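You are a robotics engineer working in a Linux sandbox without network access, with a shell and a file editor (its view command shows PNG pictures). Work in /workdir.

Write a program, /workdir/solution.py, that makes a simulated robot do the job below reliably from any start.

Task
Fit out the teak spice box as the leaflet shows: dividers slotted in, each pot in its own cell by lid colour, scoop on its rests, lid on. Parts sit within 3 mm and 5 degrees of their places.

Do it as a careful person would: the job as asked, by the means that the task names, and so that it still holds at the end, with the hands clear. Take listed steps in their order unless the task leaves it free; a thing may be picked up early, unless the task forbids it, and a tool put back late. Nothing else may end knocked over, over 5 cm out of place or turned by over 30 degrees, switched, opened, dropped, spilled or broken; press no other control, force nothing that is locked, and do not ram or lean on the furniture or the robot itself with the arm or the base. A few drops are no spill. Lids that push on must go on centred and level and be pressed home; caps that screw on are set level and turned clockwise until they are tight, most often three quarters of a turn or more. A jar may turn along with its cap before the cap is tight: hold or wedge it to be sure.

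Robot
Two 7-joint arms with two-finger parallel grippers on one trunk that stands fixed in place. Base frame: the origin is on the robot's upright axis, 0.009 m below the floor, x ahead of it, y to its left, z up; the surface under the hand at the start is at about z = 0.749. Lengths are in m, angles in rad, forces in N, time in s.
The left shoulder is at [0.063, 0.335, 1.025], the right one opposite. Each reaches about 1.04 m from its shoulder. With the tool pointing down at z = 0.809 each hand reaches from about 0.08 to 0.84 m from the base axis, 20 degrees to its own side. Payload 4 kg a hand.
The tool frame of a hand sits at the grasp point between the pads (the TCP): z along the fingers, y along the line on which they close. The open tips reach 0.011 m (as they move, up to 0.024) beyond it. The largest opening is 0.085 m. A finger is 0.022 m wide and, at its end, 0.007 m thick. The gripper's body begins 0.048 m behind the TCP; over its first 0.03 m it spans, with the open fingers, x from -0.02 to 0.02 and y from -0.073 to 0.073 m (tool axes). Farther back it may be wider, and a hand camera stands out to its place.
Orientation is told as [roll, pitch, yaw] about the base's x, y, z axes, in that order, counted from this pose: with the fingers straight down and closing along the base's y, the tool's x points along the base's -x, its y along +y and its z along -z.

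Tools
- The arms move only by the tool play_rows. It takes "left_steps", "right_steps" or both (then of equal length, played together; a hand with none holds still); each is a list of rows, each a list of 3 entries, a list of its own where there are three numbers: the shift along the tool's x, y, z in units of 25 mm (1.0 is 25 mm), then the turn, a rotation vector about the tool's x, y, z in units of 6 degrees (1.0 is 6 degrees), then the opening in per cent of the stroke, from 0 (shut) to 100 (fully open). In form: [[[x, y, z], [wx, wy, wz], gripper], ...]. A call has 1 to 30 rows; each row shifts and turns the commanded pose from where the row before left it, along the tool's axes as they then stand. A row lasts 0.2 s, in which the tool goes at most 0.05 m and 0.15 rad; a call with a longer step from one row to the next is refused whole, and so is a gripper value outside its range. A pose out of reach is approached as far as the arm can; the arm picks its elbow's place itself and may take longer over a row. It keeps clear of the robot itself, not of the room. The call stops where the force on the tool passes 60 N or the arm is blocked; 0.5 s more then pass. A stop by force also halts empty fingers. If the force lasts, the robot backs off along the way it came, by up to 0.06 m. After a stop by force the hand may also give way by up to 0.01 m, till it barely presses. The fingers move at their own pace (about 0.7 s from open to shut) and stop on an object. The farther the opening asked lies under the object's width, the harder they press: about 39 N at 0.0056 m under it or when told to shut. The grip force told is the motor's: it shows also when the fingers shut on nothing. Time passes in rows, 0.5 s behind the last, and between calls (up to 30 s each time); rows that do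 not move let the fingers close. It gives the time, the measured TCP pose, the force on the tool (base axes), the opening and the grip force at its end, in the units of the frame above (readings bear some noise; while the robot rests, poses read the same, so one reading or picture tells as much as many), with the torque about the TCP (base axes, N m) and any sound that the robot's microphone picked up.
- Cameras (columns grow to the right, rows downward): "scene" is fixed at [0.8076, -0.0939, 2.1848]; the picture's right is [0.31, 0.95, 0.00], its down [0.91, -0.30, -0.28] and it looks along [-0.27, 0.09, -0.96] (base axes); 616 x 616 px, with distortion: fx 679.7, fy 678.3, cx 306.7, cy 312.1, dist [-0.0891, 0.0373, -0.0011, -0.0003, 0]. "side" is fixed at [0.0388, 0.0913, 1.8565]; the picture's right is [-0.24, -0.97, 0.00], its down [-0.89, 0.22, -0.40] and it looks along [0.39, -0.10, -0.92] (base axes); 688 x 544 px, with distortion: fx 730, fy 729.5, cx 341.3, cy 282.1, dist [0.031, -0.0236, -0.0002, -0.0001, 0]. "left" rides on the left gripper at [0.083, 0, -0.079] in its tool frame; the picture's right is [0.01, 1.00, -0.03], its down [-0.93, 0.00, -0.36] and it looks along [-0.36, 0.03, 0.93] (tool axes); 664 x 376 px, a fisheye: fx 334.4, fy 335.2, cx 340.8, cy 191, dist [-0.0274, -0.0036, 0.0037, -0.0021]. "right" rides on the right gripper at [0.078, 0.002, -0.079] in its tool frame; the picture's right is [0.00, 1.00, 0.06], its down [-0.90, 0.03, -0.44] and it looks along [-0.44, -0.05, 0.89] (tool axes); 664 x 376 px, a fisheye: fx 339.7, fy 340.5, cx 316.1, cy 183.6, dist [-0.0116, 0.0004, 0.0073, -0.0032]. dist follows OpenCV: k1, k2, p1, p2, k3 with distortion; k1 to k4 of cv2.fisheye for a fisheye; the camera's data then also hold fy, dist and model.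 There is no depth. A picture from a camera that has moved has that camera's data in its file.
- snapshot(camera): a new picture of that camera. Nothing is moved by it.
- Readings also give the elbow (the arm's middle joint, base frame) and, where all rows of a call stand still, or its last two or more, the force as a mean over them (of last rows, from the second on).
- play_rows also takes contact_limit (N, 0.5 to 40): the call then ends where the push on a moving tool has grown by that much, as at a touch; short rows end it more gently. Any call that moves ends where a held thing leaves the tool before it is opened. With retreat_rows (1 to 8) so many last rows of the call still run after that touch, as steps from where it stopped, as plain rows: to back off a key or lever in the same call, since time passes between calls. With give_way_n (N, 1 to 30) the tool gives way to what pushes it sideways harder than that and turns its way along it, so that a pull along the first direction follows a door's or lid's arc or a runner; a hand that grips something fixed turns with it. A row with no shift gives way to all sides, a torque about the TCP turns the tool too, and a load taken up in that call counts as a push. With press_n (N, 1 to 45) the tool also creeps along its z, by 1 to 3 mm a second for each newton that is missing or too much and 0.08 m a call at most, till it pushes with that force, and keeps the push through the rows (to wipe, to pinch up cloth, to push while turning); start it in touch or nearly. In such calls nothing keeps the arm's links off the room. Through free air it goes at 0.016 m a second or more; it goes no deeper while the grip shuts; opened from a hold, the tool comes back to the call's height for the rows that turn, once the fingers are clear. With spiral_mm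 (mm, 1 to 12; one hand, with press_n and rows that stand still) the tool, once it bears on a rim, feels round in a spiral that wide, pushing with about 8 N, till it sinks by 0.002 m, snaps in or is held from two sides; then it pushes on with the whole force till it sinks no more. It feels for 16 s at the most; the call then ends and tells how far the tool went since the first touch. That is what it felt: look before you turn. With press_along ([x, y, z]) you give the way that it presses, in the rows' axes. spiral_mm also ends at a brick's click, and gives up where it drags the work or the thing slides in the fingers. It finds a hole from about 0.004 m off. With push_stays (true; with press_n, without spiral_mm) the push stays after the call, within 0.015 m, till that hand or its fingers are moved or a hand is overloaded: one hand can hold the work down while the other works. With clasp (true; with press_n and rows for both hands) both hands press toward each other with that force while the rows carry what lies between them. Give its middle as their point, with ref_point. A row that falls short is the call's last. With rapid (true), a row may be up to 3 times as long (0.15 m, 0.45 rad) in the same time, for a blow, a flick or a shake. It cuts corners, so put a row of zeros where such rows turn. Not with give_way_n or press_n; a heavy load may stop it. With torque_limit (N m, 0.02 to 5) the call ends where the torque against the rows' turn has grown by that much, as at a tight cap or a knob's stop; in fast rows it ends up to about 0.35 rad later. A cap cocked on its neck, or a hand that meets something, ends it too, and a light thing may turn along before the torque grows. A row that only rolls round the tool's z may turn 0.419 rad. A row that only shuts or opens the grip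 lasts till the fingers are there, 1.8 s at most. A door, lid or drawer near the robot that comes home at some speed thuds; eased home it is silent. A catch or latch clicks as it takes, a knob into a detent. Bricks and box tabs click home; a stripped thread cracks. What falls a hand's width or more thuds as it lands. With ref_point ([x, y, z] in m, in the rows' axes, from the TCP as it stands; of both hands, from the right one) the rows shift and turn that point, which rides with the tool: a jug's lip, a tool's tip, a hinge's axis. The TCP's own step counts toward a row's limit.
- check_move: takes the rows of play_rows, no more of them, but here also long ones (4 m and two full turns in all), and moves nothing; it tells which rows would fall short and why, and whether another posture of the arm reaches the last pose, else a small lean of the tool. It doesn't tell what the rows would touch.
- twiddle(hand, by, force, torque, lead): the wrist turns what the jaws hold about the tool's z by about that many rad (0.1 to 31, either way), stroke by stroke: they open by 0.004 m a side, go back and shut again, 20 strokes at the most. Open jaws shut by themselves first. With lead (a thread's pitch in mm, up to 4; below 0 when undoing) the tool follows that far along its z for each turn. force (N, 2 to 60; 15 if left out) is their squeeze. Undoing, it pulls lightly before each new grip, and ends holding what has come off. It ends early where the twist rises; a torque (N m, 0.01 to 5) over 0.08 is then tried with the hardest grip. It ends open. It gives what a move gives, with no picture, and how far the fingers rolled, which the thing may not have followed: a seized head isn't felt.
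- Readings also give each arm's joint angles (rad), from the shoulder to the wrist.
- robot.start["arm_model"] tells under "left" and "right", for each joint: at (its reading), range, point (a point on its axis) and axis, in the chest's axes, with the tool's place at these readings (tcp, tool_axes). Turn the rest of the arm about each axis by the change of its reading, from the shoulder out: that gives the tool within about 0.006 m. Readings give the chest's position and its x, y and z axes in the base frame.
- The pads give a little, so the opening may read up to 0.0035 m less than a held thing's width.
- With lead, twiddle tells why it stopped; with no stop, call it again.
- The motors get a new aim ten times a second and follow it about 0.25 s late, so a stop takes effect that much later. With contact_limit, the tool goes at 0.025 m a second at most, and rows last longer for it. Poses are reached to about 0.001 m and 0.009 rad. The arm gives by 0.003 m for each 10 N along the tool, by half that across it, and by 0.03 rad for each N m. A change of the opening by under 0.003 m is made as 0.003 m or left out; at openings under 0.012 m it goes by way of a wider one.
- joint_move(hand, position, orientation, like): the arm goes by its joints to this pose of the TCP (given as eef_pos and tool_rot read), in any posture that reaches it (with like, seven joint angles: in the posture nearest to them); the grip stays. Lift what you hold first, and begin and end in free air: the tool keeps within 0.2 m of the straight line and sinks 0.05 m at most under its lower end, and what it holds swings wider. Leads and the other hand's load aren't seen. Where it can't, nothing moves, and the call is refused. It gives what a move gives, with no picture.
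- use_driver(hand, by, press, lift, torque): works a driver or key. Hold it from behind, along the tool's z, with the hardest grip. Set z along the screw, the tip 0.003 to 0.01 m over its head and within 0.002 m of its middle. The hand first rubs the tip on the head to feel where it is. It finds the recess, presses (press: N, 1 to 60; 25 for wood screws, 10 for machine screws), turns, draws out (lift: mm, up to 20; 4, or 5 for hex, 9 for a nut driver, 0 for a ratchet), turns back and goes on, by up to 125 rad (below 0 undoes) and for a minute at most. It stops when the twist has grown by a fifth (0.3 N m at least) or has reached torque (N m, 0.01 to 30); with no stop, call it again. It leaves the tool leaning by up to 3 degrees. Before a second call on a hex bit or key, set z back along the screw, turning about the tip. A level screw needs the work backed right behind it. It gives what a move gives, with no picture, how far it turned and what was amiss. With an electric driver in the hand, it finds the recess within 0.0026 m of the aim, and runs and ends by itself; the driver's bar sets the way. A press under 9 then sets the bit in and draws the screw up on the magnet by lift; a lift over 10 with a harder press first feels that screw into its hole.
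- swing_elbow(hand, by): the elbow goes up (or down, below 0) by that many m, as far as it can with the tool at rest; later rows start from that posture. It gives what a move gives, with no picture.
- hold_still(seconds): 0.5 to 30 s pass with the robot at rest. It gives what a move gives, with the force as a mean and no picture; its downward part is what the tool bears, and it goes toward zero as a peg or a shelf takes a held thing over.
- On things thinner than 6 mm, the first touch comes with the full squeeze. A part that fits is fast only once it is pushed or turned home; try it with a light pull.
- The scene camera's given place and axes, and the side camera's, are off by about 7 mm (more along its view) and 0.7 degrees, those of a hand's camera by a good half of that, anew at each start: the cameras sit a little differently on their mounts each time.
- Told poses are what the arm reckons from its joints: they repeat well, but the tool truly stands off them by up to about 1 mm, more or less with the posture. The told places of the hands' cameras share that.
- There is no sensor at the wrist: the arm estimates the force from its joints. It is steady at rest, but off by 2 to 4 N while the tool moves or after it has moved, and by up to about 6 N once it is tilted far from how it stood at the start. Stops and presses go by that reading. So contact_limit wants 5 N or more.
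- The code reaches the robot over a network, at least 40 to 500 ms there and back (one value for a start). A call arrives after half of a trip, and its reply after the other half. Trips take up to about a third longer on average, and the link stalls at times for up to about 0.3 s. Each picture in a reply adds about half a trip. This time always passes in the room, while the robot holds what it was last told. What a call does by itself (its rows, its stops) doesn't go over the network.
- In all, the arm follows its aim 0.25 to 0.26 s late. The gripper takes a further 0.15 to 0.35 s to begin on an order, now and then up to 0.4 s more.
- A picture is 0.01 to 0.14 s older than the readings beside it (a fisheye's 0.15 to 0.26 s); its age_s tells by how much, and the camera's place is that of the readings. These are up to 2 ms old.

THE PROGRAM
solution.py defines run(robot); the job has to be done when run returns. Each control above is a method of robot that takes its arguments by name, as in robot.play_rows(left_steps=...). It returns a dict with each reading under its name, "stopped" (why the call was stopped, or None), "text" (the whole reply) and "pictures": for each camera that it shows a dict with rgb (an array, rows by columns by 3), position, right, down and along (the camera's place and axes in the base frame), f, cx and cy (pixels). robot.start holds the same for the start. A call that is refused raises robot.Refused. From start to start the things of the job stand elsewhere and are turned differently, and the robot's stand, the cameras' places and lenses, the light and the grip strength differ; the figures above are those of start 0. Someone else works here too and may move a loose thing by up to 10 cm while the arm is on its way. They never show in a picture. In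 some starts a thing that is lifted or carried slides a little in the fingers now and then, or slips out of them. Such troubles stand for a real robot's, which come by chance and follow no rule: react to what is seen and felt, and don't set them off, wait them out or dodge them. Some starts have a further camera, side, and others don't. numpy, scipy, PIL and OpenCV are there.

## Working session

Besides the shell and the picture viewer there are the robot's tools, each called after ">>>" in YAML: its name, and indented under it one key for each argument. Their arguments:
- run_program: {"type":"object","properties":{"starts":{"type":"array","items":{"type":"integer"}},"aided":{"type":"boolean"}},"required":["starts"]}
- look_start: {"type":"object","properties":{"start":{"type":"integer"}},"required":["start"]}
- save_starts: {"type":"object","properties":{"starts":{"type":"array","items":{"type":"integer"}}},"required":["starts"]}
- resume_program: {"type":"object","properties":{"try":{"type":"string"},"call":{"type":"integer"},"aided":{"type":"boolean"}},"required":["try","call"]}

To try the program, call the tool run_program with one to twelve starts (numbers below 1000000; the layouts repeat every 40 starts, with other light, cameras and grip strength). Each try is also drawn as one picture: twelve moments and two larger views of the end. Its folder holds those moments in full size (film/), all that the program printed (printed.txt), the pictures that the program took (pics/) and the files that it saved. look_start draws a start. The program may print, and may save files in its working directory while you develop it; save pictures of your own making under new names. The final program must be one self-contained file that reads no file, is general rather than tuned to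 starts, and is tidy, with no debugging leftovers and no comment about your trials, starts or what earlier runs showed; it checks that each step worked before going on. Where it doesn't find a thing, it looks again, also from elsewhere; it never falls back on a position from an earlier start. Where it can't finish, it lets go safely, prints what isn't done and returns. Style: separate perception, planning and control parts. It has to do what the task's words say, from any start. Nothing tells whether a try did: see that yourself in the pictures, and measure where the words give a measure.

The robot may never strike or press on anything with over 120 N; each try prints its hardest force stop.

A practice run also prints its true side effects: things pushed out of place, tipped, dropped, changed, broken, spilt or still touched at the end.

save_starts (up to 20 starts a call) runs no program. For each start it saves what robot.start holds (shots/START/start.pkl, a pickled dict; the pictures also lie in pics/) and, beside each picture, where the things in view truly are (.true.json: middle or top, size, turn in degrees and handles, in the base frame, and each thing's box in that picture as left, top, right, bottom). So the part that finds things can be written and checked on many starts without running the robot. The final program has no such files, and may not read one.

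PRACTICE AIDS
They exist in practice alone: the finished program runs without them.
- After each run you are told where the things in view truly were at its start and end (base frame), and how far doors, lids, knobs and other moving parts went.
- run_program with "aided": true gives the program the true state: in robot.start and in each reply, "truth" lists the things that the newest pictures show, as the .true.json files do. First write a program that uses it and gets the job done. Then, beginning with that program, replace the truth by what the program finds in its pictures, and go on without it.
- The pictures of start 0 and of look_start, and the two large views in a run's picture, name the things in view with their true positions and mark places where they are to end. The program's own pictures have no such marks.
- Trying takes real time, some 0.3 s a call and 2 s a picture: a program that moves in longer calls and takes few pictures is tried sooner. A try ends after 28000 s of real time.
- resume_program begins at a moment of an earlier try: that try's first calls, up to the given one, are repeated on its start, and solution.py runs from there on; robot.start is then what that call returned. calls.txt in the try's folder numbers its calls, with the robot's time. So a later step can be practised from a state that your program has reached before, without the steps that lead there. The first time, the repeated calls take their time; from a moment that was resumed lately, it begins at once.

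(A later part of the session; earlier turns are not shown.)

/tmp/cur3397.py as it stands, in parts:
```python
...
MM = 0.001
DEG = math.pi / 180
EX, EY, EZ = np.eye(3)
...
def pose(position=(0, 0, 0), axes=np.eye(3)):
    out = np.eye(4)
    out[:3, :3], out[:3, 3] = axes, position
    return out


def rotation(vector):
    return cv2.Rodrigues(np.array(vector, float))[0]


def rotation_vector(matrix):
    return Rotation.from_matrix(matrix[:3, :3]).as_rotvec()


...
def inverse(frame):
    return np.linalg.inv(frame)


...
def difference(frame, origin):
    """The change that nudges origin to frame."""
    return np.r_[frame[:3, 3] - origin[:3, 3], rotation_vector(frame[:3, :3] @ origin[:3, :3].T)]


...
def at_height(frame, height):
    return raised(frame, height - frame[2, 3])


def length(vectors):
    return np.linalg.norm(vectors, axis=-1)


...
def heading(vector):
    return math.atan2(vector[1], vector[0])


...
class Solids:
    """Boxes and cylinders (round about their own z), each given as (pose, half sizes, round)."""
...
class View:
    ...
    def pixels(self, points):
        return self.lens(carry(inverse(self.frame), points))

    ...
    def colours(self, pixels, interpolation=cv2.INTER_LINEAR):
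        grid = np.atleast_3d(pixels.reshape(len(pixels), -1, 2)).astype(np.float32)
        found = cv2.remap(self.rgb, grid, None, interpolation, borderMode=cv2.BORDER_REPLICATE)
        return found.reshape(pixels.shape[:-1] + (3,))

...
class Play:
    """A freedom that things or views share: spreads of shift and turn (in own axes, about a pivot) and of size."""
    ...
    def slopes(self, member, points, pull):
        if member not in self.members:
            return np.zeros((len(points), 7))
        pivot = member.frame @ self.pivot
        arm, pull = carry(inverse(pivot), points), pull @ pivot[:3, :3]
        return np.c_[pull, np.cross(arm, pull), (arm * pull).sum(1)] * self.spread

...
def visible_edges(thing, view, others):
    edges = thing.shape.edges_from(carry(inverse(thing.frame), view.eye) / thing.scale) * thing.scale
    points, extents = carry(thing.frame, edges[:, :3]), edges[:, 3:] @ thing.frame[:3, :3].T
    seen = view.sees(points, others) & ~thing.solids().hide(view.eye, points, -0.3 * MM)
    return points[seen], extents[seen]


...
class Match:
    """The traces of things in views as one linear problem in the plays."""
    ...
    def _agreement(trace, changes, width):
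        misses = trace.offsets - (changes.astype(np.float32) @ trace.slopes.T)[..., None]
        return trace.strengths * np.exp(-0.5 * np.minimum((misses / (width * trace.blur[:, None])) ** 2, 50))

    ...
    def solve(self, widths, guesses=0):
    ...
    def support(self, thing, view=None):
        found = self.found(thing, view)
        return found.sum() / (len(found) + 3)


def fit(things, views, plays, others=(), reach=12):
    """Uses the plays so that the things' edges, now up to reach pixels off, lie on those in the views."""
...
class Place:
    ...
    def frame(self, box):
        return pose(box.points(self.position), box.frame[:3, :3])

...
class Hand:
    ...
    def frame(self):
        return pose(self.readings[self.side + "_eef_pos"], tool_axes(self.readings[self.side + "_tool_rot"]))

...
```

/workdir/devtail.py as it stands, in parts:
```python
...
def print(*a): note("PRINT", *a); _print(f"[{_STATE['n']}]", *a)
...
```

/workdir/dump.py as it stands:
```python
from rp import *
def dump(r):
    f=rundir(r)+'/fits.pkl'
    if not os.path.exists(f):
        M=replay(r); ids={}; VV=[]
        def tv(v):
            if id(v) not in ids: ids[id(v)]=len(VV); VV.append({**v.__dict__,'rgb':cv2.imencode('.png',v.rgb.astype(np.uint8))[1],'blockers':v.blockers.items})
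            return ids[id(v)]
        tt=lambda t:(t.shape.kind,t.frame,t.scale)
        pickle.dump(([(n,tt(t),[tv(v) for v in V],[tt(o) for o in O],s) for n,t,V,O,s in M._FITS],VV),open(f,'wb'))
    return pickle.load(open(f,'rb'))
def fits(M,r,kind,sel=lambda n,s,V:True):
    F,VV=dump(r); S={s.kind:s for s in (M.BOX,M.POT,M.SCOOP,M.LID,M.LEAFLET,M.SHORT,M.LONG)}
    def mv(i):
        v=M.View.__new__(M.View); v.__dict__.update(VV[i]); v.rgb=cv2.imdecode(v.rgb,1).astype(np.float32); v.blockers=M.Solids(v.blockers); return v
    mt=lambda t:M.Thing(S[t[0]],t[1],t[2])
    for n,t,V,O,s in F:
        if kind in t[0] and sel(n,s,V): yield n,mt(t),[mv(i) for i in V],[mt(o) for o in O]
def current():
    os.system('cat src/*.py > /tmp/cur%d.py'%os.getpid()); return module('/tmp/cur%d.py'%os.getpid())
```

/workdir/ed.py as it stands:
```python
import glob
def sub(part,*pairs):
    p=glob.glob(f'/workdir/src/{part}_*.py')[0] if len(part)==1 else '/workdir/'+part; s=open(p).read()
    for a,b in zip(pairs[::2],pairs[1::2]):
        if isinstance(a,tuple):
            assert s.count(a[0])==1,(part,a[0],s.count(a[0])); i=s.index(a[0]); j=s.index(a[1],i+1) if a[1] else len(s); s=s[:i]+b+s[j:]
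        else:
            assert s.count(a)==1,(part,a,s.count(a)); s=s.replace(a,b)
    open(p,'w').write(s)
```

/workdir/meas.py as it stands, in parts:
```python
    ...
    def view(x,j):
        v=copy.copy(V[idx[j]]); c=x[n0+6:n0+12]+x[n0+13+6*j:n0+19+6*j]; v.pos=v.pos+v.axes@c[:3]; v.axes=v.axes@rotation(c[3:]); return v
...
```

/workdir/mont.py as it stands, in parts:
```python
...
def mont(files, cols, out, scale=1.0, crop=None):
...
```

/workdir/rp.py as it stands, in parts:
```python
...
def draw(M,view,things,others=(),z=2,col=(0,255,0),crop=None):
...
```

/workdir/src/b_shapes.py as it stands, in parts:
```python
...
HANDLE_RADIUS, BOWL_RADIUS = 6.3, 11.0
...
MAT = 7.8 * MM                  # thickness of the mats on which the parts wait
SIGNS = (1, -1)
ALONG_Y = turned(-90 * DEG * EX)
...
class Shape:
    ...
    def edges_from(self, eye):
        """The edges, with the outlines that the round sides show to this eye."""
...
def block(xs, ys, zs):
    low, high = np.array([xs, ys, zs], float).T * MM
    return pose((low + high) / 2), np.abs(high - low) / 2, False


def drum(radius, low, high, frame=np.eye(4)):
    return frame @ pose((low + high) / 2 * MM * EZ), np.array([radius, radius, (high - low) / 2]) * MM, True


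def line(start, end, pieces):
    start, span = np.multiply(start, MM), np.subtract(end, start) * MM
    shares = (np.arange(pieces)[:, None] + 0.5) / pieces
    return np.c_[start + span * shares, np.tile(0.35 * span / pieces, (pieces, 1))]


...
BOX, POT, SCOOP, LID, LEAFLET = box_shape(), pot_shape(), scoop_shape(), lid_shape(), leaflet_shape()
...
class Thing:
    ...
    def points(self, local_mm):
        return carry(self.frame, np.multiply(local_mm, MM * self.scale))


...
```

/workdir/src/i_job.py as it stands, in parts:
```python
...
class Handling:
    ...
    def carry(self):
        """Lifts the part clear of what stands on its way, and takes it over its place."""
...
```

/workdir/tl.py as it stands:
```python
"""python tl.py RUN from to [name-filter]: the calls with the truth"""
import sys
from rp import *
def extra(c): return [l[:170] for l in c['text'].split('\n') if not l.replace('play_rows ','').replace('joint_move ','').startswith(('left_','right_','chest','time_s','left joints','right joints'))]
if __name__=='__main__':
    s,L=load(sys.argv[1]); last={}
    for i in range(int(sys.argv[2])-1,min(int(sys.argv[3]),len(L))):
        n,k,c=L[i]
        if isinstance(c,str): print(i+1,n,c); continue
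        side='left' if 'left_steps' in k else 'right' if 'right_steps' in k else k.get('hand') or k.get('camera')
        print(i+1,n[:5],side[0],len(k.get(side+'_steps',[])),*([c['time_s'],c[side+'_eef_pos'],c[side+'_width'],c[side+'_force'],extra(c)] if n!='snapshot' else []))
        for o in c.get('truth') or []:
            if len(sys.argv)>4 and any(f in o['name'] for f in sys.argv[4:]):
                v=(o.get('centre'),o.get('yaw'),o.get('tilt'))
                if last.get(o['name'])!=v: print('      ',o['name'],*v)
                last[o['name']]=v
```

View /workdir/v/a.png

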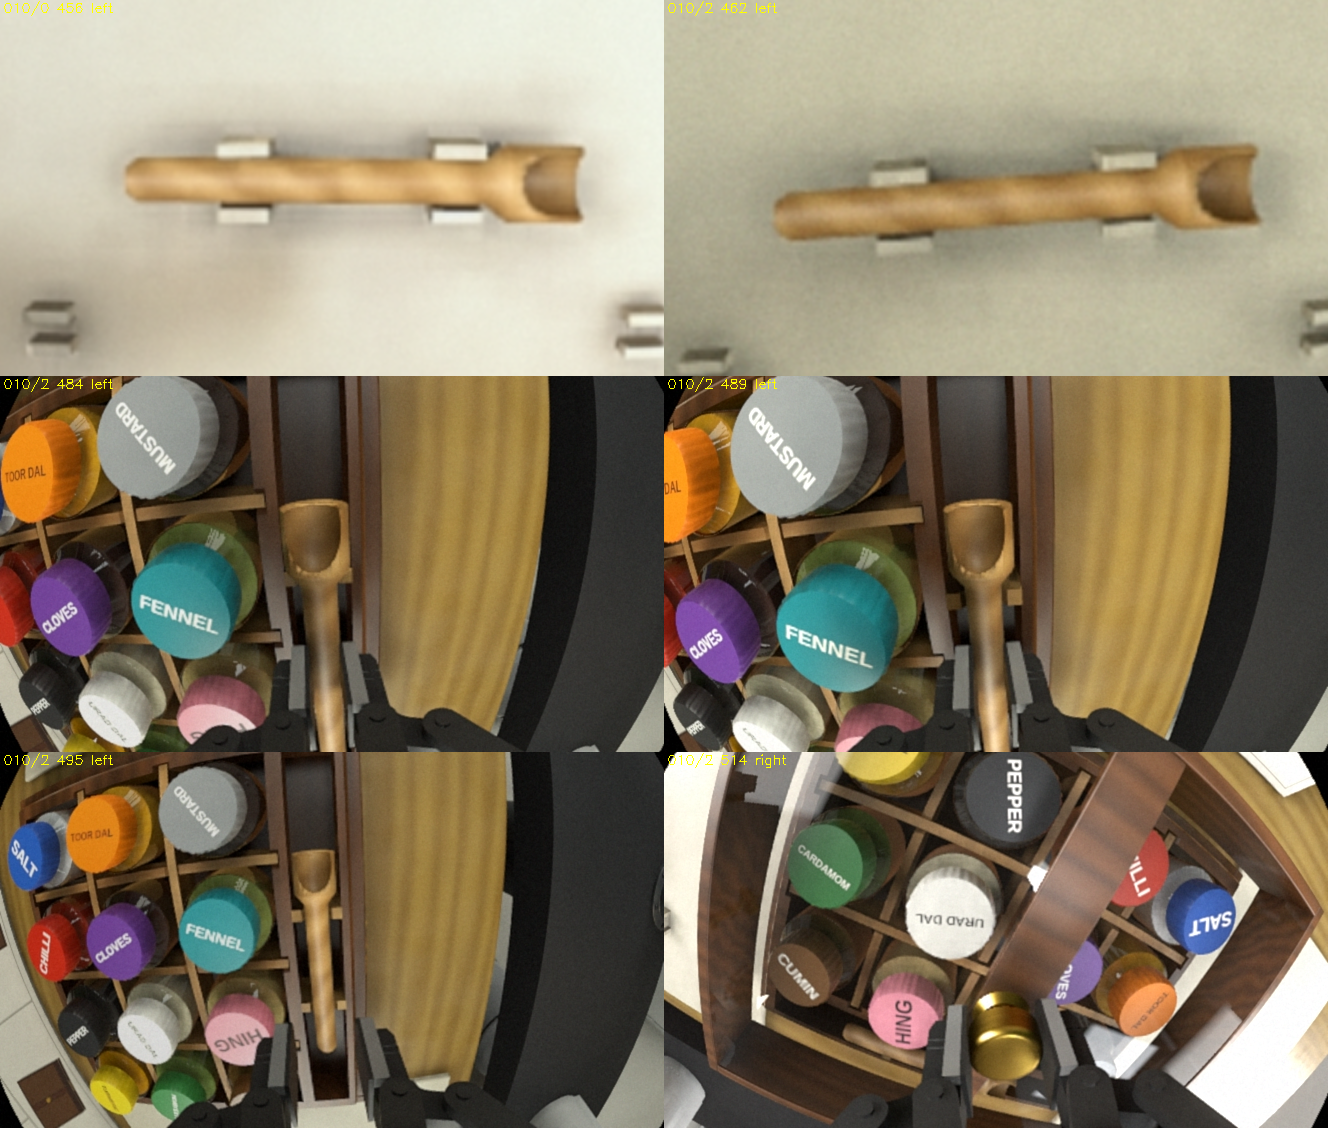

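```bash
cd /workdir && (python -c "
from dump import *
dump('010/0');dump('010/26')" & python -c "
from dump import *
dump('010/2');dump('010/1')"; wait); python - <<'E'
from ed import sub
sub('b',('def scoop_shape():','def lid_shape'),'''def chain(points):
    return np.vstack([line(start, end, 1) for start, end in zip(points, points[1:])])


def scoop_shape():
    end, inner = 65.3, 8.8
    arc = np.array([(math.cos(angle), 0, math.sin(angle)) for angle in np.linspace(0, math.pi, 9)])
    edges = [chain(-radius * arc - end * EY) for radius in (BOWL_RADIUS, inner)]
    edges += [chain(inner * arc + (13.5 * arc[:, 2:] - end) * EY), chain(4 * arc[::2] + end * EY)]
    edges += [line((sign * 7, -39, 0), (sign * 10.3, -43.5, 0), 2) for sign in SIGNS]
    solids = Solids([drum(HANDLE_RADIUS, -45, 62, ALONG_Y), drum(BOWL_RADIUS, -50, -44, ALONG_Y),
                     block((-5, 5), (-end, -50), (-BOWL_RADIUS + 1, -inner))] +
                    [block((sign * inner, sign * BOWL_RADIUS), (-end, -50), (-6, 0)) for sign in SIGNS])
    barrels = [(ALONG_Y, HANDLE_RADIUS, -36, 60, 12), (ALONG_Y, BOWL_RADIUS, -58, -46, 3)]
    return Shape("scoop", solids, np.vstack(edges), line((0, -65, 0), (0, 65, 0), 9), barrels)


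''')
E
python - <<'E'
from dump import *
np.set_printoptions(precision=2,suppress=True,linewidth=170)
M=current(); ims=[]
for r in ('010/0','010/1','010/2','010/26','009/4','009/5'):
    F=[f for f in fits(M,r,'scoop',lambda n,s,V:s>.55)]
    S=[f for f in F if len(f[2])==4]; n,t,V,O=max([f for f in S if f[0]==S[0][0]],key=lambda f:M.fit([f[1]],f[2],[M.Play([f[1]],1,1)],f[3],3).support(f[1]))
    one=[f for f in F if len(f[2])==1][:1]; box=[o for o in O if o.shape is M.BOX][0]
    V=V+[f[2][0] for f in one]
    for k in range(2): m=M.fit([t],V,[M.Play([t],3,(2,5,2),.03)]+[M.Play([v],.3,.05) for v in V],[],8)
    print(r,'s',round(box.scale,3),round(t.scale/box.scale,3),'z',round((t.frame[2,3]-box.frame[2,3])*1e3,1),M.rotation_vector(t.frame)/M.DEG,round(m.support(t),2))
    if r=='010/2':
        for v in (V[0],V[3],V[4]): ims.append(draw(M,v,[t],[],5 if v is not V[4] else 3,crop=(660,400)))
        for n,t,V,O in F:
            if n in(489,495):
                m=M.fit([t],V,[M.Play([t],2,(2,5,2))]+[M.Play([v],.5,.05) for v in V],O,8); box=[o for o in O if o.shape is M.BOX][0]; print(n,M.difference(M.inverse(box.frame)@t.frame,M.pose())*[1e3,1e3,1e3,57,57,57])
                for v in V[:1 if n==489 else 2]: ims.append(draw(M,v,[t],O,4,crop=(660,400)) if n==495 and v.camera=='right' else draw(M,v,[t],O,4)[(450 if n==489 else 350):,950:][:400,:660])
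mont(ims,2,'v/a.png')
E
```

```text
010/0 s 0.913 0.973 z 27.2 [ 0.24 13.37 -7.82] 0.69
010/1 s 0.996 1.004 z 23.2 [ -2.38 -11.62   0.8 ] 0.61
010/2 s 1.005 0.987 z 26.8 [-0.62  7.38 -2.62] 0.67
489 [-96.46   0.88  46.25  -1.83   3.41  -0.27]
495 [-97.06   1.24  45.8   -2.4   -2.14   0.08]
010/26 s 0.869 1.001 z 20.1 [  1.27 -12.19  -1.96] 0.68
009/4 s 0.952 0.993 z 23.1 [-0.8  14.79  0.91] 0.69
009/5 s 0.967 1.075 z 24.2 [-0.88  6.24  3.98] 0.7
```

View /workdir/v/a.png

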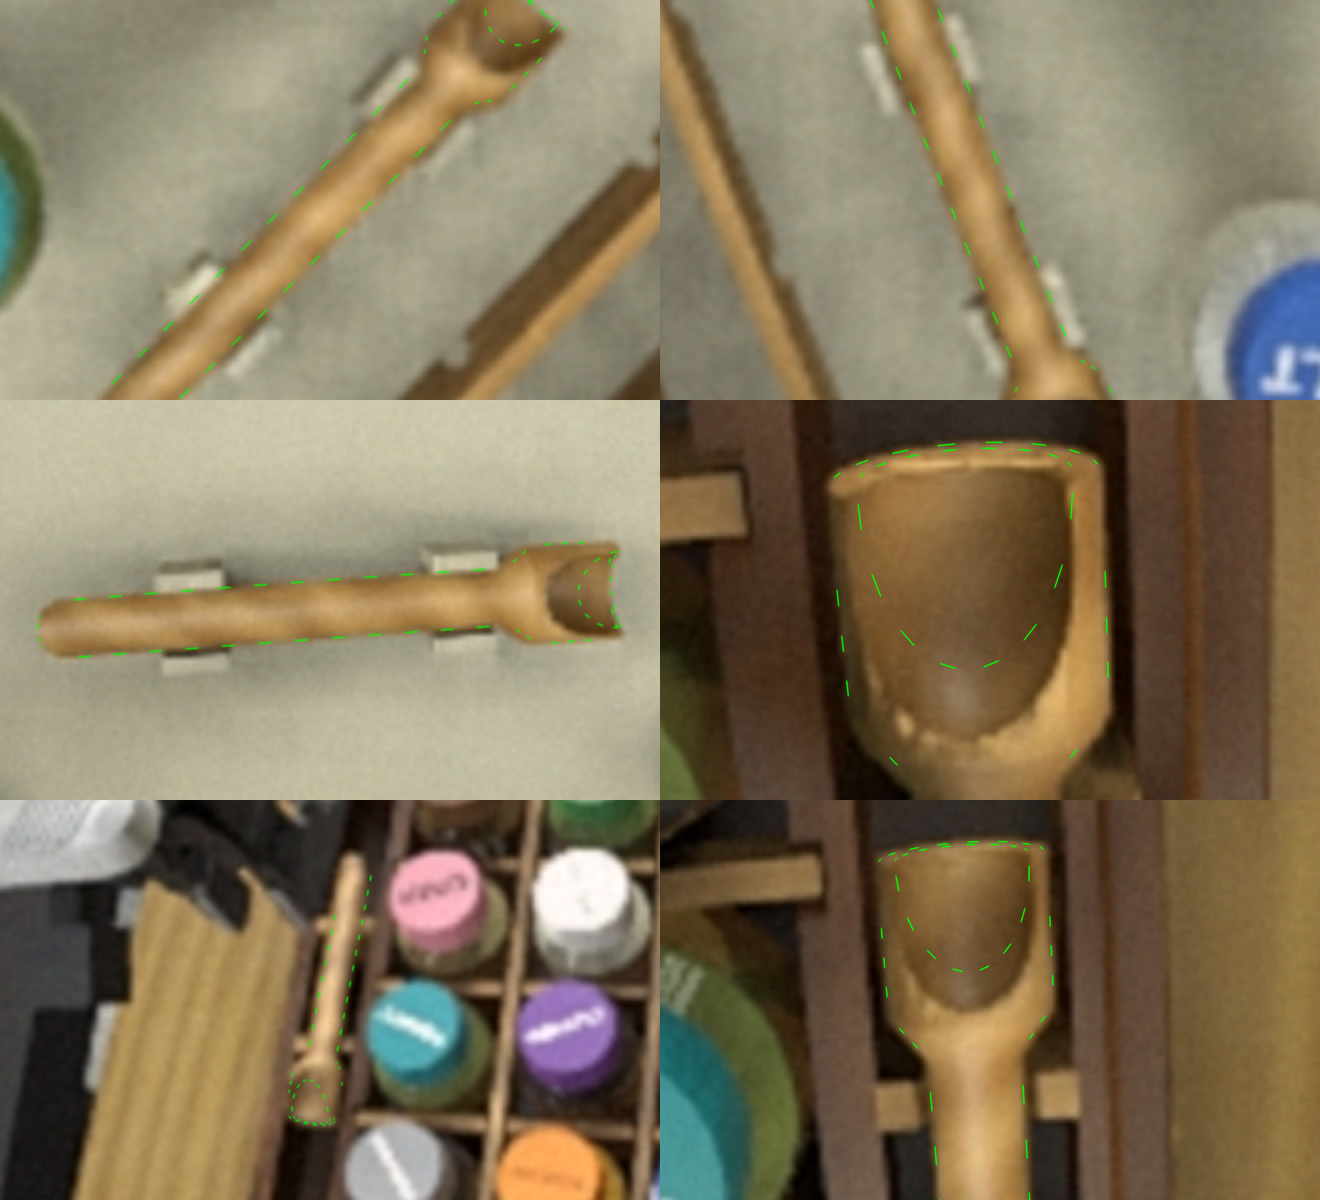

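```bash
cd /workdir && cat > sc.py <<'E'
from dump import *
np.set_printoptions(precision=2,suppress=True,linewidth=170)
M=current(); globals().update({k:v for k,v in M.__dict__.items() if not k.startswith('__')})
def shape(p):
    end,inner,mouth,R,r,n0,n1,tip,z0=p.values()
    arc = np.array([(math.cos(angle), 0, math.sin(angle)) for angle in np.linspace(0, math.pi, 13)])
    cut=inner*arc+(mouth*arc[:,2:]-end+z0*(1-arc[:,2:]))*EY
    edges = [chain(-R * arc[::2] - end * EY), chain(cut), chain(tip * arc[::4] + end * EY)]
    edges += [line((sign * 7, n0, 0), (sign * 10.3, n1, 0), 2) for sign in SIGNS]
    solids = Solids([drum(r, -45, 62, ALONG_Y), drum(R, -45, -43.5, ALONG_Y),
                     block((-5, 5), (-end, -45), (-R + 1, -inner))] +
                    [block((sign * inner, sign * R), (-end, -45), (-6, 0)) for sign in SIGNS])
    return Shape("scoop", solids, np.vstack(edges), line((0, -65, 0), (0, 65, 0), 9), [(ALONG_Y, r, -36, 60, 12), (ALONG_Y, R, -58, -46, 3)])
p=dict(end=65.3,inner=8.8,mouth=19.5,R=11,r=6.3,n0=-39,n1=-43.5,tip=4,z0=0)
D=[]
for r in ('010/0','010/1','010/2','010/26','009/4','009/5','009/0','009/1'):
    F=[f for f in fits(M,r,'scoop',lambda n,s,V:s>.55)]; by={}
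    for f in F:
        s=M.Match([f[1]],f[2],[Play([f[1]],1,1)],f[3],3).support(f[1])
        if s>by.get(f[0],(0,))[0]: by[f[0]]=(s,f)
    for s,(n,t,V,O) in list(by.values())[:1]+list(by.values())[1:][-4:]:
        t.frame=pose(t.frame[:3,3],rotation(heading(t.frame[:3,0])*EZ)); box=[o for o in O if o.shape is BOX][0]
        if len(V)!=2: t.frame=at_height(t.frame,box.frame[2,3]+MAT+.0145*t.scale)
        D.append((r,n,t,V,[o for o in O if o.shape is not SCOOP],box))
for it in range(3):
    H=np.eye(len(p))*.5; g=np.zeros(len(p)); S=shape(p); S2=[shape({**p,k:p[k]+.1}) for k in p]
    for r,n,t,V,O,box in D:
        t.shape=S; keep=[v.frame for v in V]; plays=[Play([t],(1.5,1.5,1.5 if len(V)>1 else .1),(.3,4,1))]+[Play([v],.3,.05) for v in V]
        m=fit([t],V,plays,O,8); m=Match([t],V,plays,O,4); K=[]
        for tr in m.traces:
            eye=carry(inverse(t.frame),tr.view.eye)/t.scale; E=S.edges_from(eye)[:,:3]; P=carry(inverse(t.frame),tr.points)/t.scale; ix=length(P[:,None]-E).argmin(1)
            pull=tr.slopes[:,:3]/plays[0].spread[:3]*t.scale
            K.append(np.array([(pull*(s.edges_from(eye)[ix,:3]-E[ix])).sum(1)/.1 for s in S2]).T)
        K=np.vstack(K); ag=m._agreement(m,m.change,1.5); w=ag.max(1)/m.blur**4/.25; res=m.offsets[np.arange(len(ag)),ag.argmax(1)]; J=m.slopes
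        A=np.linalg.inv((J.T*w)@J+np.eye(J.shape[1])); B=(K.T*w)@J
        H+=(K.T*w)@K-B@A@B.T; g+=(K.T*w)@res-B@A@((J.T*w)@res)
        for v,f in zip(V,keep): v.frame=f
        if it==2:
            f=inverse(box.frame)@t.frame
            print(r,n,len(V),'s %.2f'%t.scale,f[:3,3]/t.scale/MM if len(V)==2 else round(f[2,3]/MM,1),'pitch %.1f roll %.1f sup %.2f'%(f[2,1]/DEG,f[2,0]/DEG,m.support(t)),end=' | ' if len(V)!=2 else '\n')
    x=np.linalg.solve(H,g); p={k:round(v+d,2) for (k,v),d in zip(p.items(),x)}; print({k:float(v) for k,v in p.items()})
E
python sc.py
```

```text
{'end': 65.2, 'inner': 8.99, 'mouth': 20.12, 'R': 11.17, 'r': 6.57, 'n0': -37.97, 'n1': -42.55, 'tip': 3.76, 'z0': -0.41}
{'end': 65.03, 'inner': 9.21, 'mouth': 20.43, 'R': 11.25, 'r': 6.71, 'n0': -37.4, 'n1': -41.32, 'tip': 4.16, 'z0': -1.31}
010/0 47 4 s 0.91 20.8 pitch -1.0 roll -1.8 sup 0.71 | 010/0 456 1 s 0.91 21.3 pitch 0.0 roll 9.3 sup 0.60 | 010/0 478 4 s 0.91 23.6 pitch -0.5 roll -3.4 sup 0.76 | 010/0 486 1 s 0.91 21.2 pitch 0.0 roll -1.2 sup 0.61 | 010/0 509 4 s 0.91 23.2 pitch -0.7 roll -8.4 sup 0.76 | 010/1 329 4 s 1.00 26.4 pitch -0.2 roll -0.2 sup 0.59 | 010/1 621 1 s 1.00 22.7 pitch 0.1 roll 3.1 sup 0.58 | 010/1 631 2 s 1.00 [-96.32   2.46  64.22] pitch -0.0 roll 0.5 sup 0.56
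010/1 636 2 s 1.00 [-96.62  -0.6   45.23] pitch -0.2 roll -0.9 sup 0.55
010/1 642 2 s 1.00 [-96.09  -0.31  40.83] pitch -0.4 roll 0.6 sup 0.59
010/2 47 4 s 1.00 24.9 pitch -0.6 roll 5.6 sup 0.67 | 010/2 462 1 s 1.00 22.4 pitch -0.1 roll 0.4 sup 0.61 | 010/2 484 2 s 1.00 [-96.04   2.8   60.17] pitch -0.6 roll 4.7 sup 0.59
010/2 489 2 s 1.00 [-96.43   1.15  44.59] pitch 0.1 roll 7.4 sup 0.61
010/2 495 2 s 1.00 [-96.93   1.35  43.24] pitch -0.3 roll -1.9 sup 0.58
010/26 51 4 s 0.87 21.0 pitch -0.4 roll 9.9 sup 0.72 | 010/26 415 4 s 0.87 19.9 pitch -0.7 roll -10.3 sup 0.75 | 010/26 436 4 s 0.87 17.6 pitch -0.8 roll -5.3 sup 0.76 | 009/4 51 4 s 0.95 22.1 pitch -0.4 roll 4.0 sup 0.70 | 009/4 409 4 s 0.95 22.5 pitch -0.6 roll 3.3 sup 0.71 | 009/4 421 4 s 0.95 21.9 pitch -0.7 roll -0.1 sup 0.72 | 009/4 433 4 s 0.95 22.2 pitch -0.8 roll 1.1 sup 0.73 | 009/4 445 4 s 0.95 22.2 pitch -0.7 roll 0.3 sup 0.73 | 009/5 55 4 s 0.97 22.8 pitch -0.5 roll 3.3 sup 0.72 | 009/5 414 4 s 0.97 21.1 pitch -0.8 roll 3.9 sup 0.76 | 009/5 426 4 s 0.97 21.0 pitch -0.8 roll 5.3 sup 0.74 | 009/5 438 4 s 0.97 21.4 pitch -0.9 roll 4.2 sup 0.74 | 009/5 450 4 s 0.97 20.9 pitch -0.7 roll 4.4 sup 0.76 | 009/0 55 4 s 0.91 21.4 pitch -0.8 roll -0.6 sup 0.72 | 009/0 218 4 s 0.91 21.8 pitch -1.1 roll -0.2 sup 0.69 | 009/0 230 4 s 0.91 20.8 pitch -1.3 roll -2.2 sup 0.72 | 009/0 242 4 s 0.91 21.0 pitch -1.1 roll 2.8 sup 0.72 | 009/0 254 4 s 0.91 20.9 pitch -1.1 roll 3.8 sup 0.73 | 009/1 280 4 s 1.00 25.4 pitch -0.3 roll -0.3 sup 0.60 | 009/1 328 4 s 1.00 23.9 pitch 0.2 roll -9.8 sup 0.61 | 009/1 376 4 s 1.00 25.4 pitch -0.4 roll -6.2 sup 0.58 | {'end': 64.92, 'inner': 9.53, 'mouth': 20.52, 'R': 11.33, 'r': 6.77, 'n0': -36.7, 'n1': -40.67, 'tip': 4.44, 'z0': -2.39}
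```

```bash
cd /workdir && cat >> sc.py <<'E'
ims=[]
for r,n,t,V,O,box in D:
    if (r,n) in (('010/0',456),('010/2',462),('010/1',621),('010/1',642),('010/1',636)):
        v=[v for v in V if v.camera=='left'][0]; z=9
        ys=np.arange(-72*z,72*z)/z; xs=np.arange(-15*z,15*z)/z
        G=np.dstack([*np.meshgrid(ys,xs)[::-1],np.zeros((len(xs),len(ys)))])
        im=v.colours(v.pixels(t.points(G)),cv2.INTER_CUBIC).clip(0,255)[...,::-1].astype(np.uint8).copy()
        for y in range(-70,71,5):
            cv2.line(im,((y+72)*z,0),((y+72)*z,8),(0,0,255)); 
            if y%10==0: cv2.putText(im,str(y),((y+72)*z-8,20),0,.35,(0,0,255))
        P,E=visible_edges(t,v,Solids()); e=carry(inverse(t.frame),v.eye)/t.scale/MM; P=carry(inverse(t.frame),P)/t.scale/MM; P=e+(P-e)*(e[2]/(e[2]-P[:,2]))[:,None]
        for q in P: cv2.circle(im,(int((q[1]+72)*z),int((q[0]+15)*z)),1,(0,255,0),-1)
        cv2.putText(im,f'{r} {n} {e.round()}',(900,260),0,.45,(255,0,0)); ims.append(im)
mont(ims,1,'v/a.png')
E
sed -i 's/for it in range(3)/for it in range(1)/' sc.py; python sc.py
```

```text
{'end': 65.2, 'inner': 8.99, 'mouth': 20.12, 'R': 11.17, 'r': 6.57, 'n0': -37.97, 'n1': -42.55, 'tip': 3.76, 'z0': -0.41}
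```

View /workdir/v/a.png

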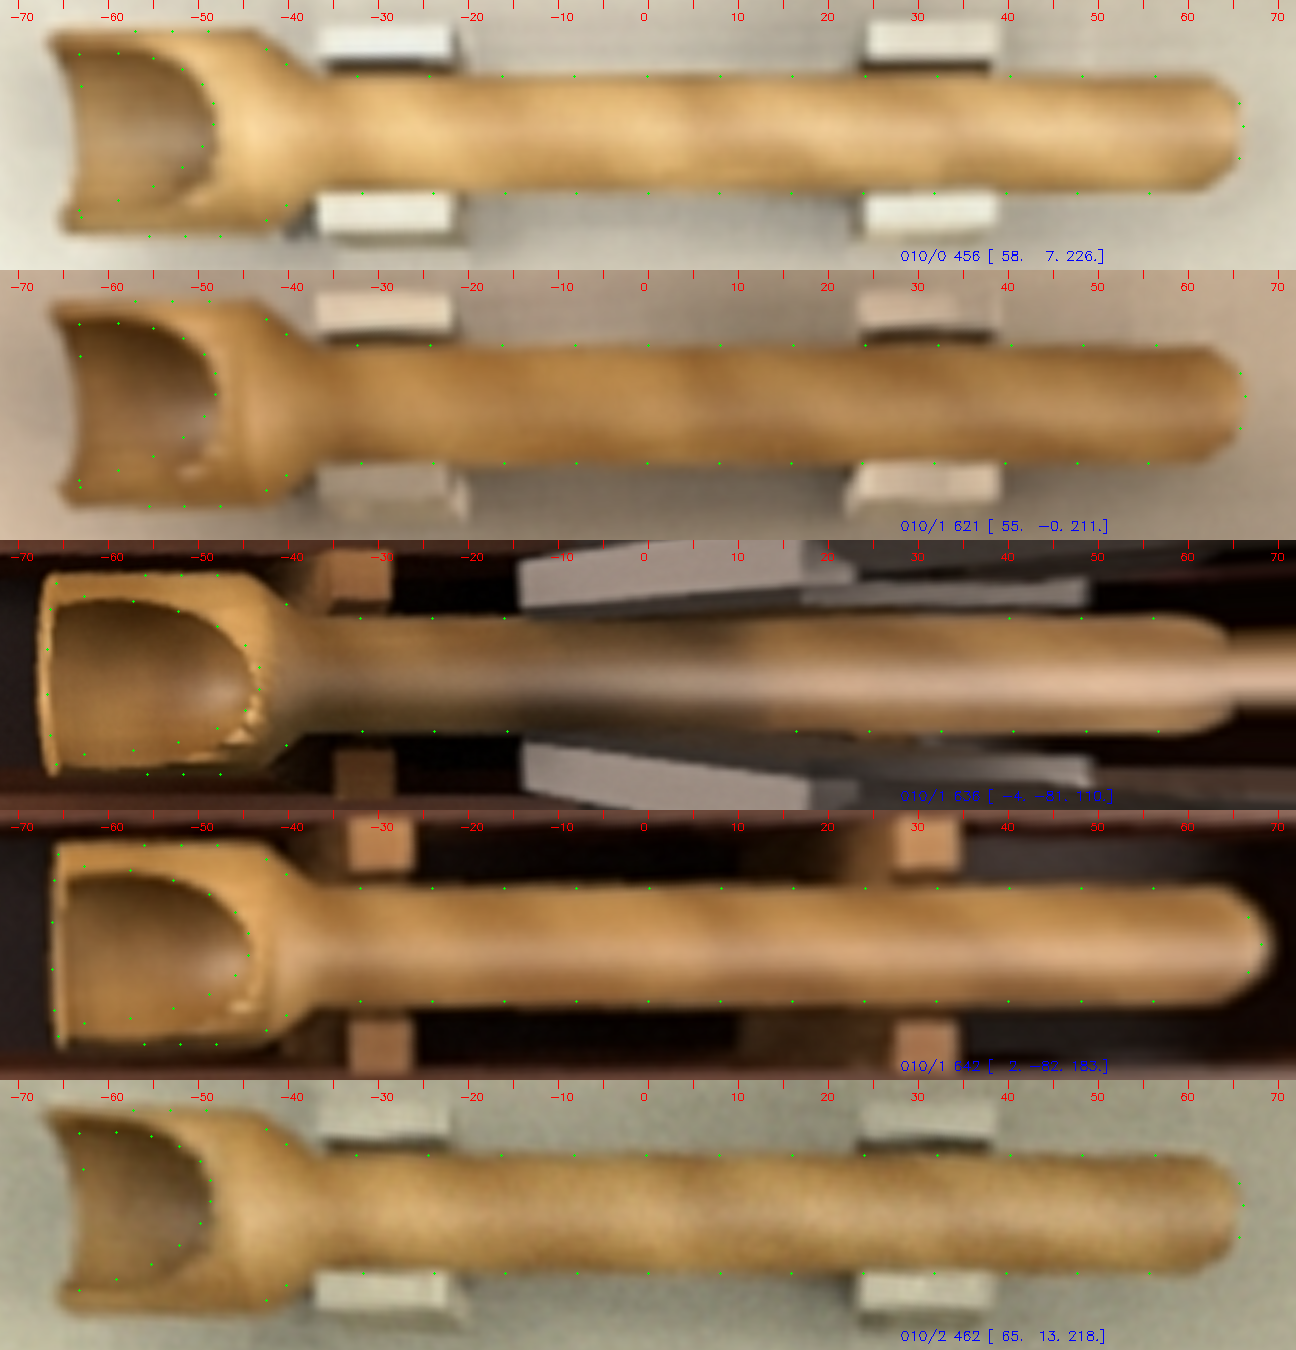

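```bash
cd /workdir && python - <<'E'
from ed import sub
sub('b',('def scoop_shape():','def lid_shape'),'''def scoop_shape():
    lip, butt, inner, mouth = -66.0, 64.4, 9.0, 20.0
    arc = np.array([(math.cos(angle), 0, math.sin(angle)) for angle in np.linspace(0, math.pi, 13)])
    edges = [chain(lip * EY - BOWL_RADIUS * arc[::2]), chain(inner * arc + (lip + mouth * arc[:, 2:]) * EY),
             chain(3.7 * arc[::3] + butt * EY)]
    solids = [drum(HANDLE_RADIUS, -45, 61, ALONG_Y), drum(BOWL_RADIUS, -45.7, -44.2, ALONG_Y),
              block((-5, 5), (lip, -45), (1 - BOWL_RADIUS, -inner))]
    for sign in SIGNS:
        edges += [line((sign * 7, -38.7, 0), (sign * 10.3, -43.2, 0), 2), line((sign * 6, 62, 0), (sign * 4, 64, 0), 1)]
        solids.append(block((sign * inner, sign * BOWL_RADIUS), (lip, -45), (-6, 0)))
    barrels = [(ALONG_Y, HANDLE_RADIUS, -36, 60, 12), (ALONG_Y, BOWL_RADIUS, -60, -46, 3)]
    return Shape("scoop", Solids(solids), np.vstack(edges), line((0, -65, 0), (0, 65, 0), 9), barrels)


''','HANDLE_RADIUS, BOWL_RADIUS = 6.3, 11.0','HANDLE_RADIUS, BOWL_RADIUS = 6.45, 11.1')
E
sed -n '/===== blue pot/,/===== yellow/p' runs/010_start1/notes.txt | grep -E "take|fit|inserted|RESULT|PRINT|track (blue|red|black) |track  True box|SHORT|TEXT" | cut -c1-140 | head -34; python tl.py 010/1 270 392 pepper | grep '^    ' | awk '{printf "%s%s%s/%s ", $3,$4,$5,$7}'
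```

```text
[191 488s] track blue True pot sup 0.65 0.65/79 moved [-0.21 -1.12 -0.34 -0.63  0.27  0.01]
[191 488s] take left cost 1.78 = 0.24+0.24 gaps 9.0 6.0 yaw -195 -211 tilt 40 40 hold [-10.36   2.78  69.35]
[201 510s]    fit box sup 0.81 0.59/23 0.82/256 moved [-0.88 -2.27 -0.03 -0.04  0.03  0.07]
[201 510s]    fit pot sup 0.62 0.62/50 0.59/52 moved [-0.18 -0.   -2.12 -0.49 -1.53  0.14]
[204 513s]    fit box sup 0.81 0.55/23 0.83/262 moved [ 0.3   0.68  0.17 -0.03  0.03  0.09]
[204 513s]    fit pot sup 0.65 0.61/50 0.67/50 moved [ 0.27  0.21  0.45  0.14 -0.13  0.08]
[207 524s]   inserted [ 1.17 -0.51  0.9   0.05 -0.08  0.  ] force [1.4, 0.5, 1.1] width 40.4
[212 529s] track blue True pot sup 0.64 0.67/72 0.57/60 moved [-0.33  0.19 -4.19  0.02  0.06 16.19]
[212 529s] PRINT blue pot: it does not sit in its place
[222 556s] track  True box sup 0.65 0.65/143 0.62/107 0.59/152 0.69/121 moved [-0.42  0.82  0.22 -0.   -0.   -0.14]
[222 556s] track blue True pot sup 0.76 0.76/86 0.74/82 0.70/82 0.74/83 moved [ 0.2  -1.16  3.25  0.   -0.01  0.14]
[222 556s]   RESULT blue pot [ 1.14 -1.43 -0.04  0.07 -0.04  0.  ]
[225 566s] track red True pot sup 0.66 0.66/78 moved [-0.17 -0.04  1.38  0.25  0.26  0.01]
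[225 566s] take left cost 1.04 = 0.17+0.13 gaps 9.0 6.0 yaw -165 -211 tilt 30 30 hold [-8.06 -2.16 70.48]
[235 589s]    fit box sup 0.79 0.56/68 0.84/251 moved [ 0.76  0.7   0.57 -0.03  0.02  0.08]
[235 589s]    fit pot sup 0.65 0.62/41 0.63/62 moved [-0.11 -0.24 -0.82  0.54 -0.73  0.28]
[238 599s]   inserted [-0.6  -0.48  1.56 -0.12 -0.19  0.  ] force [0.8, 0.8, 0.9] width 40.0
[243 605s] track red True pot sup 0.61 0.64/67 0.56/63 moved [-0.43  1.04 -5.7   0.14  0.24 45.71]
[243 605s] PRINT red pot: it does not sit in its place
[253 631s] track  True box sup 0.65 0.66/149 0.62/105 0.63/151 0.64/149 moved [-0.62 -0.91 -0.61 -0.   -0.01 -0.06]
[253 631s] track red True pot sup 0.69 0.70/86 0.69/88 0.67/81 0.64/82 moved [ 0.36 -0.3   2.94  0.   -0.02  0.06]
[253 631s] track blue True pot sup 0.75 0.75/84 0.76/84 0.69/80 0.74/83 moved [-0.01 -0.35 -0.77  0.04 -0.01 -0.02]
[253 631s]   RESULT red pot [-0.42  0.11 -1.17  0.09 -0.05  0.  ]
[256 642s] track black True pot sup 0.63 0.63/79 moved [0.03 0.64 1.98 0.55 0.62 0.06]
[256 642s] take left cost 1.06 = 0.14+0.59 gaps 9.0 6.0 yaw -150 -211 tilt 20 20 hold [-4.94 -2.85 70.89]
[266 663s]    fit box sup 0.80 0.74/142 0.83/231 moved [ 0.48  0.98 -0.1  -0.04  0.02  0.06]
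[266 663s]    fit pot sup 0.60 0.61/64 0.55/58 moved [-3.85  1.5   0.28  2.19  4.16 -0.07]
[269 666s]    fit box sup 0.79 0.72/148 0.82/231 moved [ 0.14  0.1   0.01 -0.03  0.01 -0.01]
[269 666s]    fit pot sup 0.58 0.61/57 0.53/58 moved [-0.05  0.4  -0.29  0.33  0.22  0.05]
[275 677s]    fit box sup 0.80 0.74/144 0.83/232 moved [-0.05 -0.07 -0.01 -0.02  0.01  0.03]
[275 677s]    fit pot sup 0.57 0.62/58 0.50/60 moved [ 0.02  0.66 -0.41  0.27 -0.2   0.11]
[281 688s]    fit box sup 0.80 0.73/143 0.83/232 moved [ 0.06  0.01  0.01 -0.01  0.01 -0.  ]
[281 688s]    fit pot sup 0.60 0.63/57 0.54/59 moved [ 0.16 -0.25  0.1   0.02  0.09 -0.01]
[287 699s]    fit box sup 0.80 0.73/148 0.83/231 moved [-0.21 -0.25  0.06 -0.02  0.   -0.03]
[0.752,-0.047,0.862]/5 [0.752,-0.048,0.825]/5 [0.751,-0.047,0.819]/5 [0.754,-0.046,0.865]/5 [0.753,-0.046,0.865]/5 [0.753,-0.046,0.864]/5 [0.752,-0.047,0.863]/4 [0.752,-0.048,0.826]/4 [0.751,-0.047,0.82]/4 [0.753,-0.047,0.866]/4 [0.753,-0.047,0.865]/4 [0.753,-0.047,0.864]/4 [0.753,-0.047,0.826]/4 [0.754,-0.047,0.822]/4 [0.752,-0.046,0.865]/4 [0.752,-0.046,0.864]/4 [0.75,-0.046,0.863]/4 [0.751,-0.048,0.826]/4 [0.751,-0.046,0.793]/4 [0.751,-0.046,0.86]/3 [0.752,-0.046,0.865]/3 [0.752,-0.046,0.864]/3 [0.752,-0.045,0.863]/3 [0.752,-0.046,0.826]/4 [0.752,-0.044,0.793]/3 [0.751,-0.046,0.859]/2 [0.751,-0.046,0.865]/3 [0.752,-0.048,0.863]/3 [0.752,-0.048,0.825]/3 [0.752,-0.048,0.793]/2 [0.752,-0.047,0.876]/2 [0.616,0.377,0.879]/2 [0.616,0.377,0.82]/2 [0.616,0.377,0.79]/2 [0.616,0.377,0.79]/0 [0.616,0.376,0.79]/0 [0.616,0.377,0.802]/0 [0.616,0.376,0.861]/0 [0.75,-0.049,0.861]/0 [0.751,-0.047,0.864]/0 [0.751,-0.047,0.864]/5 [0.752,-0.047,0.864]/5 [0.752,-0.047,0.862]/4 [0.752,-0.047,0.826]/4 [0.751,-0.046,0.818]/3 [0.751,-0.047,0.866]/3 [0.751,-0.047,0.867]/3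 [0.752,-0.046,0.864]/4 [0.752,-0.047,0.825]/4 [0.751,-0.046,0.819]/3 [0.752,-0.046,0.865]/4 [0.754,-0.046,0.864]/4 [0.753,-0.047,0.825]/4 [0.752,-0.048,0.82]/4 [0.754,-0.046,0.865]/4 [0.753,-0.046,0.865]/4 [0.75,-0.046,0.862]/3 [0.751,-0.047,0.827]/4 [0.751,-0.047,0.793]/3 [0.751,-0.046,0.861]/3 [0.752,-0.047,0.865]/3 [0.752,-0.045,0.863]/4 [0.752,-0.044,0.826]/3 [0.751,-0.046,0.819]/3 [0.752,-0.046,0.866]/3 [0.752,-0.048,0.863]/3 [0.752,-0.048,0.827]/3 [0.752,-0.049,0.793]/2 [0.752,-0.049,0.792]/0 
```

```bash
cd /workdir && sed -n '/===== pink pot/,$p' runs/010_start26/notes.txt | grep -E "take|fit|width|inserted|RESULT|PRINT|track (pink|grey) |track  (True box|False|None)|SHORT|TEXT|add|STOP" | cut -c1-150 | head -30; python tl.py 010/26 401 404 hing | cut -c1-150;  python tl.py 010/26 421 425 hing | cut -c1-150
```

```text
[398 853s] track pink True pot sup 0.77 0.77/81 moved [-0.73 -0.49  3.25 -0.89 -0.08 -0.01]
[398 853s] take left cost 0.45 = 0.06+0.06 gaps 9.0 6.0 yaw -195 -212 tilt 20 20 hold [-5.71  1.53 65.45]
[402 863s]   width 34.7 of 34.9 err [-0.31 -0.05 -0.02  0.11 -0.02  0.11]
[403 866s] STOP stopped in row 8 (left hand): the held thing left the tool; the commanded pose is now the measured one [('left', [-1.0, 0.1, 1.9])]
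[403 866s] PRINT pink pot: it is not between the fingers
[415 890s] track  True box sup 0.75 0.74/105 0.71/74 0.73/101 0.73/83 moved [ 0.74 -0.17  0.62  0.    0.01  0.03]
[415 890s] track pink True pot sup 0.78 0.79/89 0.82/71 0.72/86 0.72/86 moved [ -0.6    0.77 -13.37   0.08  -0.12   0.04]
[418 902s] track pink True pot sup 0.79 0.79/81 moved [ 0.38 -0.14  2.55 -0.   -0.03  0.  ]
[418 902s] take left cost 0.45 = 0.07+0.06 gaps 9.0 6.0 yaw -195 -212 tilt 20 20 hold [-5.71  1.53 65.45]
[422 911s]   width 34.7 of 34.9 err [-0.29  0.13 -0.69 -0.47  0.14  0.01]
[424 915s] STOP stopped in row 4 (left hand): the held thing left the tool; the commanded pose is now the measured one [('left', [0.1, -0.2, -1.3])]
[424 915s] PRINT pink pot: it is not between the fingers
[436 939s] track  True box sup 0.74 0.72/110 0.73/71 0.72/107 0.73/91 moved [-0.01  0.11  0.1  -0.01  0.   -0.01]
[436 939s] track pink False pot sup 0.25 0.25/86 0.27/60 0.24/75 0.22/85 moved [0. 0. 0. 0. 0. 0.]
[436 939s] add pot sup 0.73 0.68/66 0.71/67 0.71/66 0.73/74 [813.14 192.6  765.17] lean 88.5 yaw 91.5 [128. 128. 128.]
[436 939s]   RESULT pink pot None
[436 939s] PRINT the pink pot could not be fitted
[437 950s] PRINT not done: left short divider, grey pot, pink pot, brown pot, scoop, lid
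[439 950s] PRINT real 948 cpu 48 elbow (0.32, 40)
401 play_ l 13 860.6 [0.8065, 0.1412, 0.8102] 0.0527 [0.0, 1.2, -0.8] []
       hing pot [0.813, 0.14, 0.771] -144.0 0
402 play_ l 2 862.9 [0.8066, 0.1412, 0.8103] 0.0347 [-0.2, 1.1, -0.8] []
403 play_ l 8 865.6 [0.8072, 0.1416, 0.8235] 0.0269 [-1.0, 0.1, 1.9] ['stopped in row 8 (left hand): the held thing left the tool; the commanded pose 
       hing pot [0.814, 0.14, 0.771] -141.0 0
404 play_ l 2 867.4 [0.807, 0.1413, 0.8233] 0.053 [-0.2, 0.4, -0.7] []
       hing pot [0.813, 0.141, 0.771] -142.0 0
421 play_ l 13 909.0 [0.8068, 0.1422, 0.812] 0.053 [0.2, 1.5, 0.4] []
       hing pot [0.813, 0.141, 0.771] -142.0 0
422 play_ l 2 911.3 [0.8068, 0.1422, 0.812] 0.0347 [0.3, 1.3, 0.8] []
       hing pot [0.813, 0.14, 0.771] -143.0 0
423 play_ l 8 913.6 [0.8066, 0.1423, 0.8246] 0.0347 [0.4, 0.7, -1.6] []
       hing pot [0.813, 0.141, 0.783] -143.0 0
424 play_ l 4 915.1 [0.8071, 0.1426, 0.8752] 0.0241 [0.1, -0.2, -1.3] ['stopped in row 4 (left hand): the held thing left the tool; the commanded pose
       hing pot [0.813, 0.196, 0.766] 179.0 90
425 play_ l 2 916.5 [0.807, 0.1427, 0.8754] 0.0527 [0.2, -0.3, -1.1] []
       hing pot [0.814, 0.193, 0.766] 179.0 90
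```

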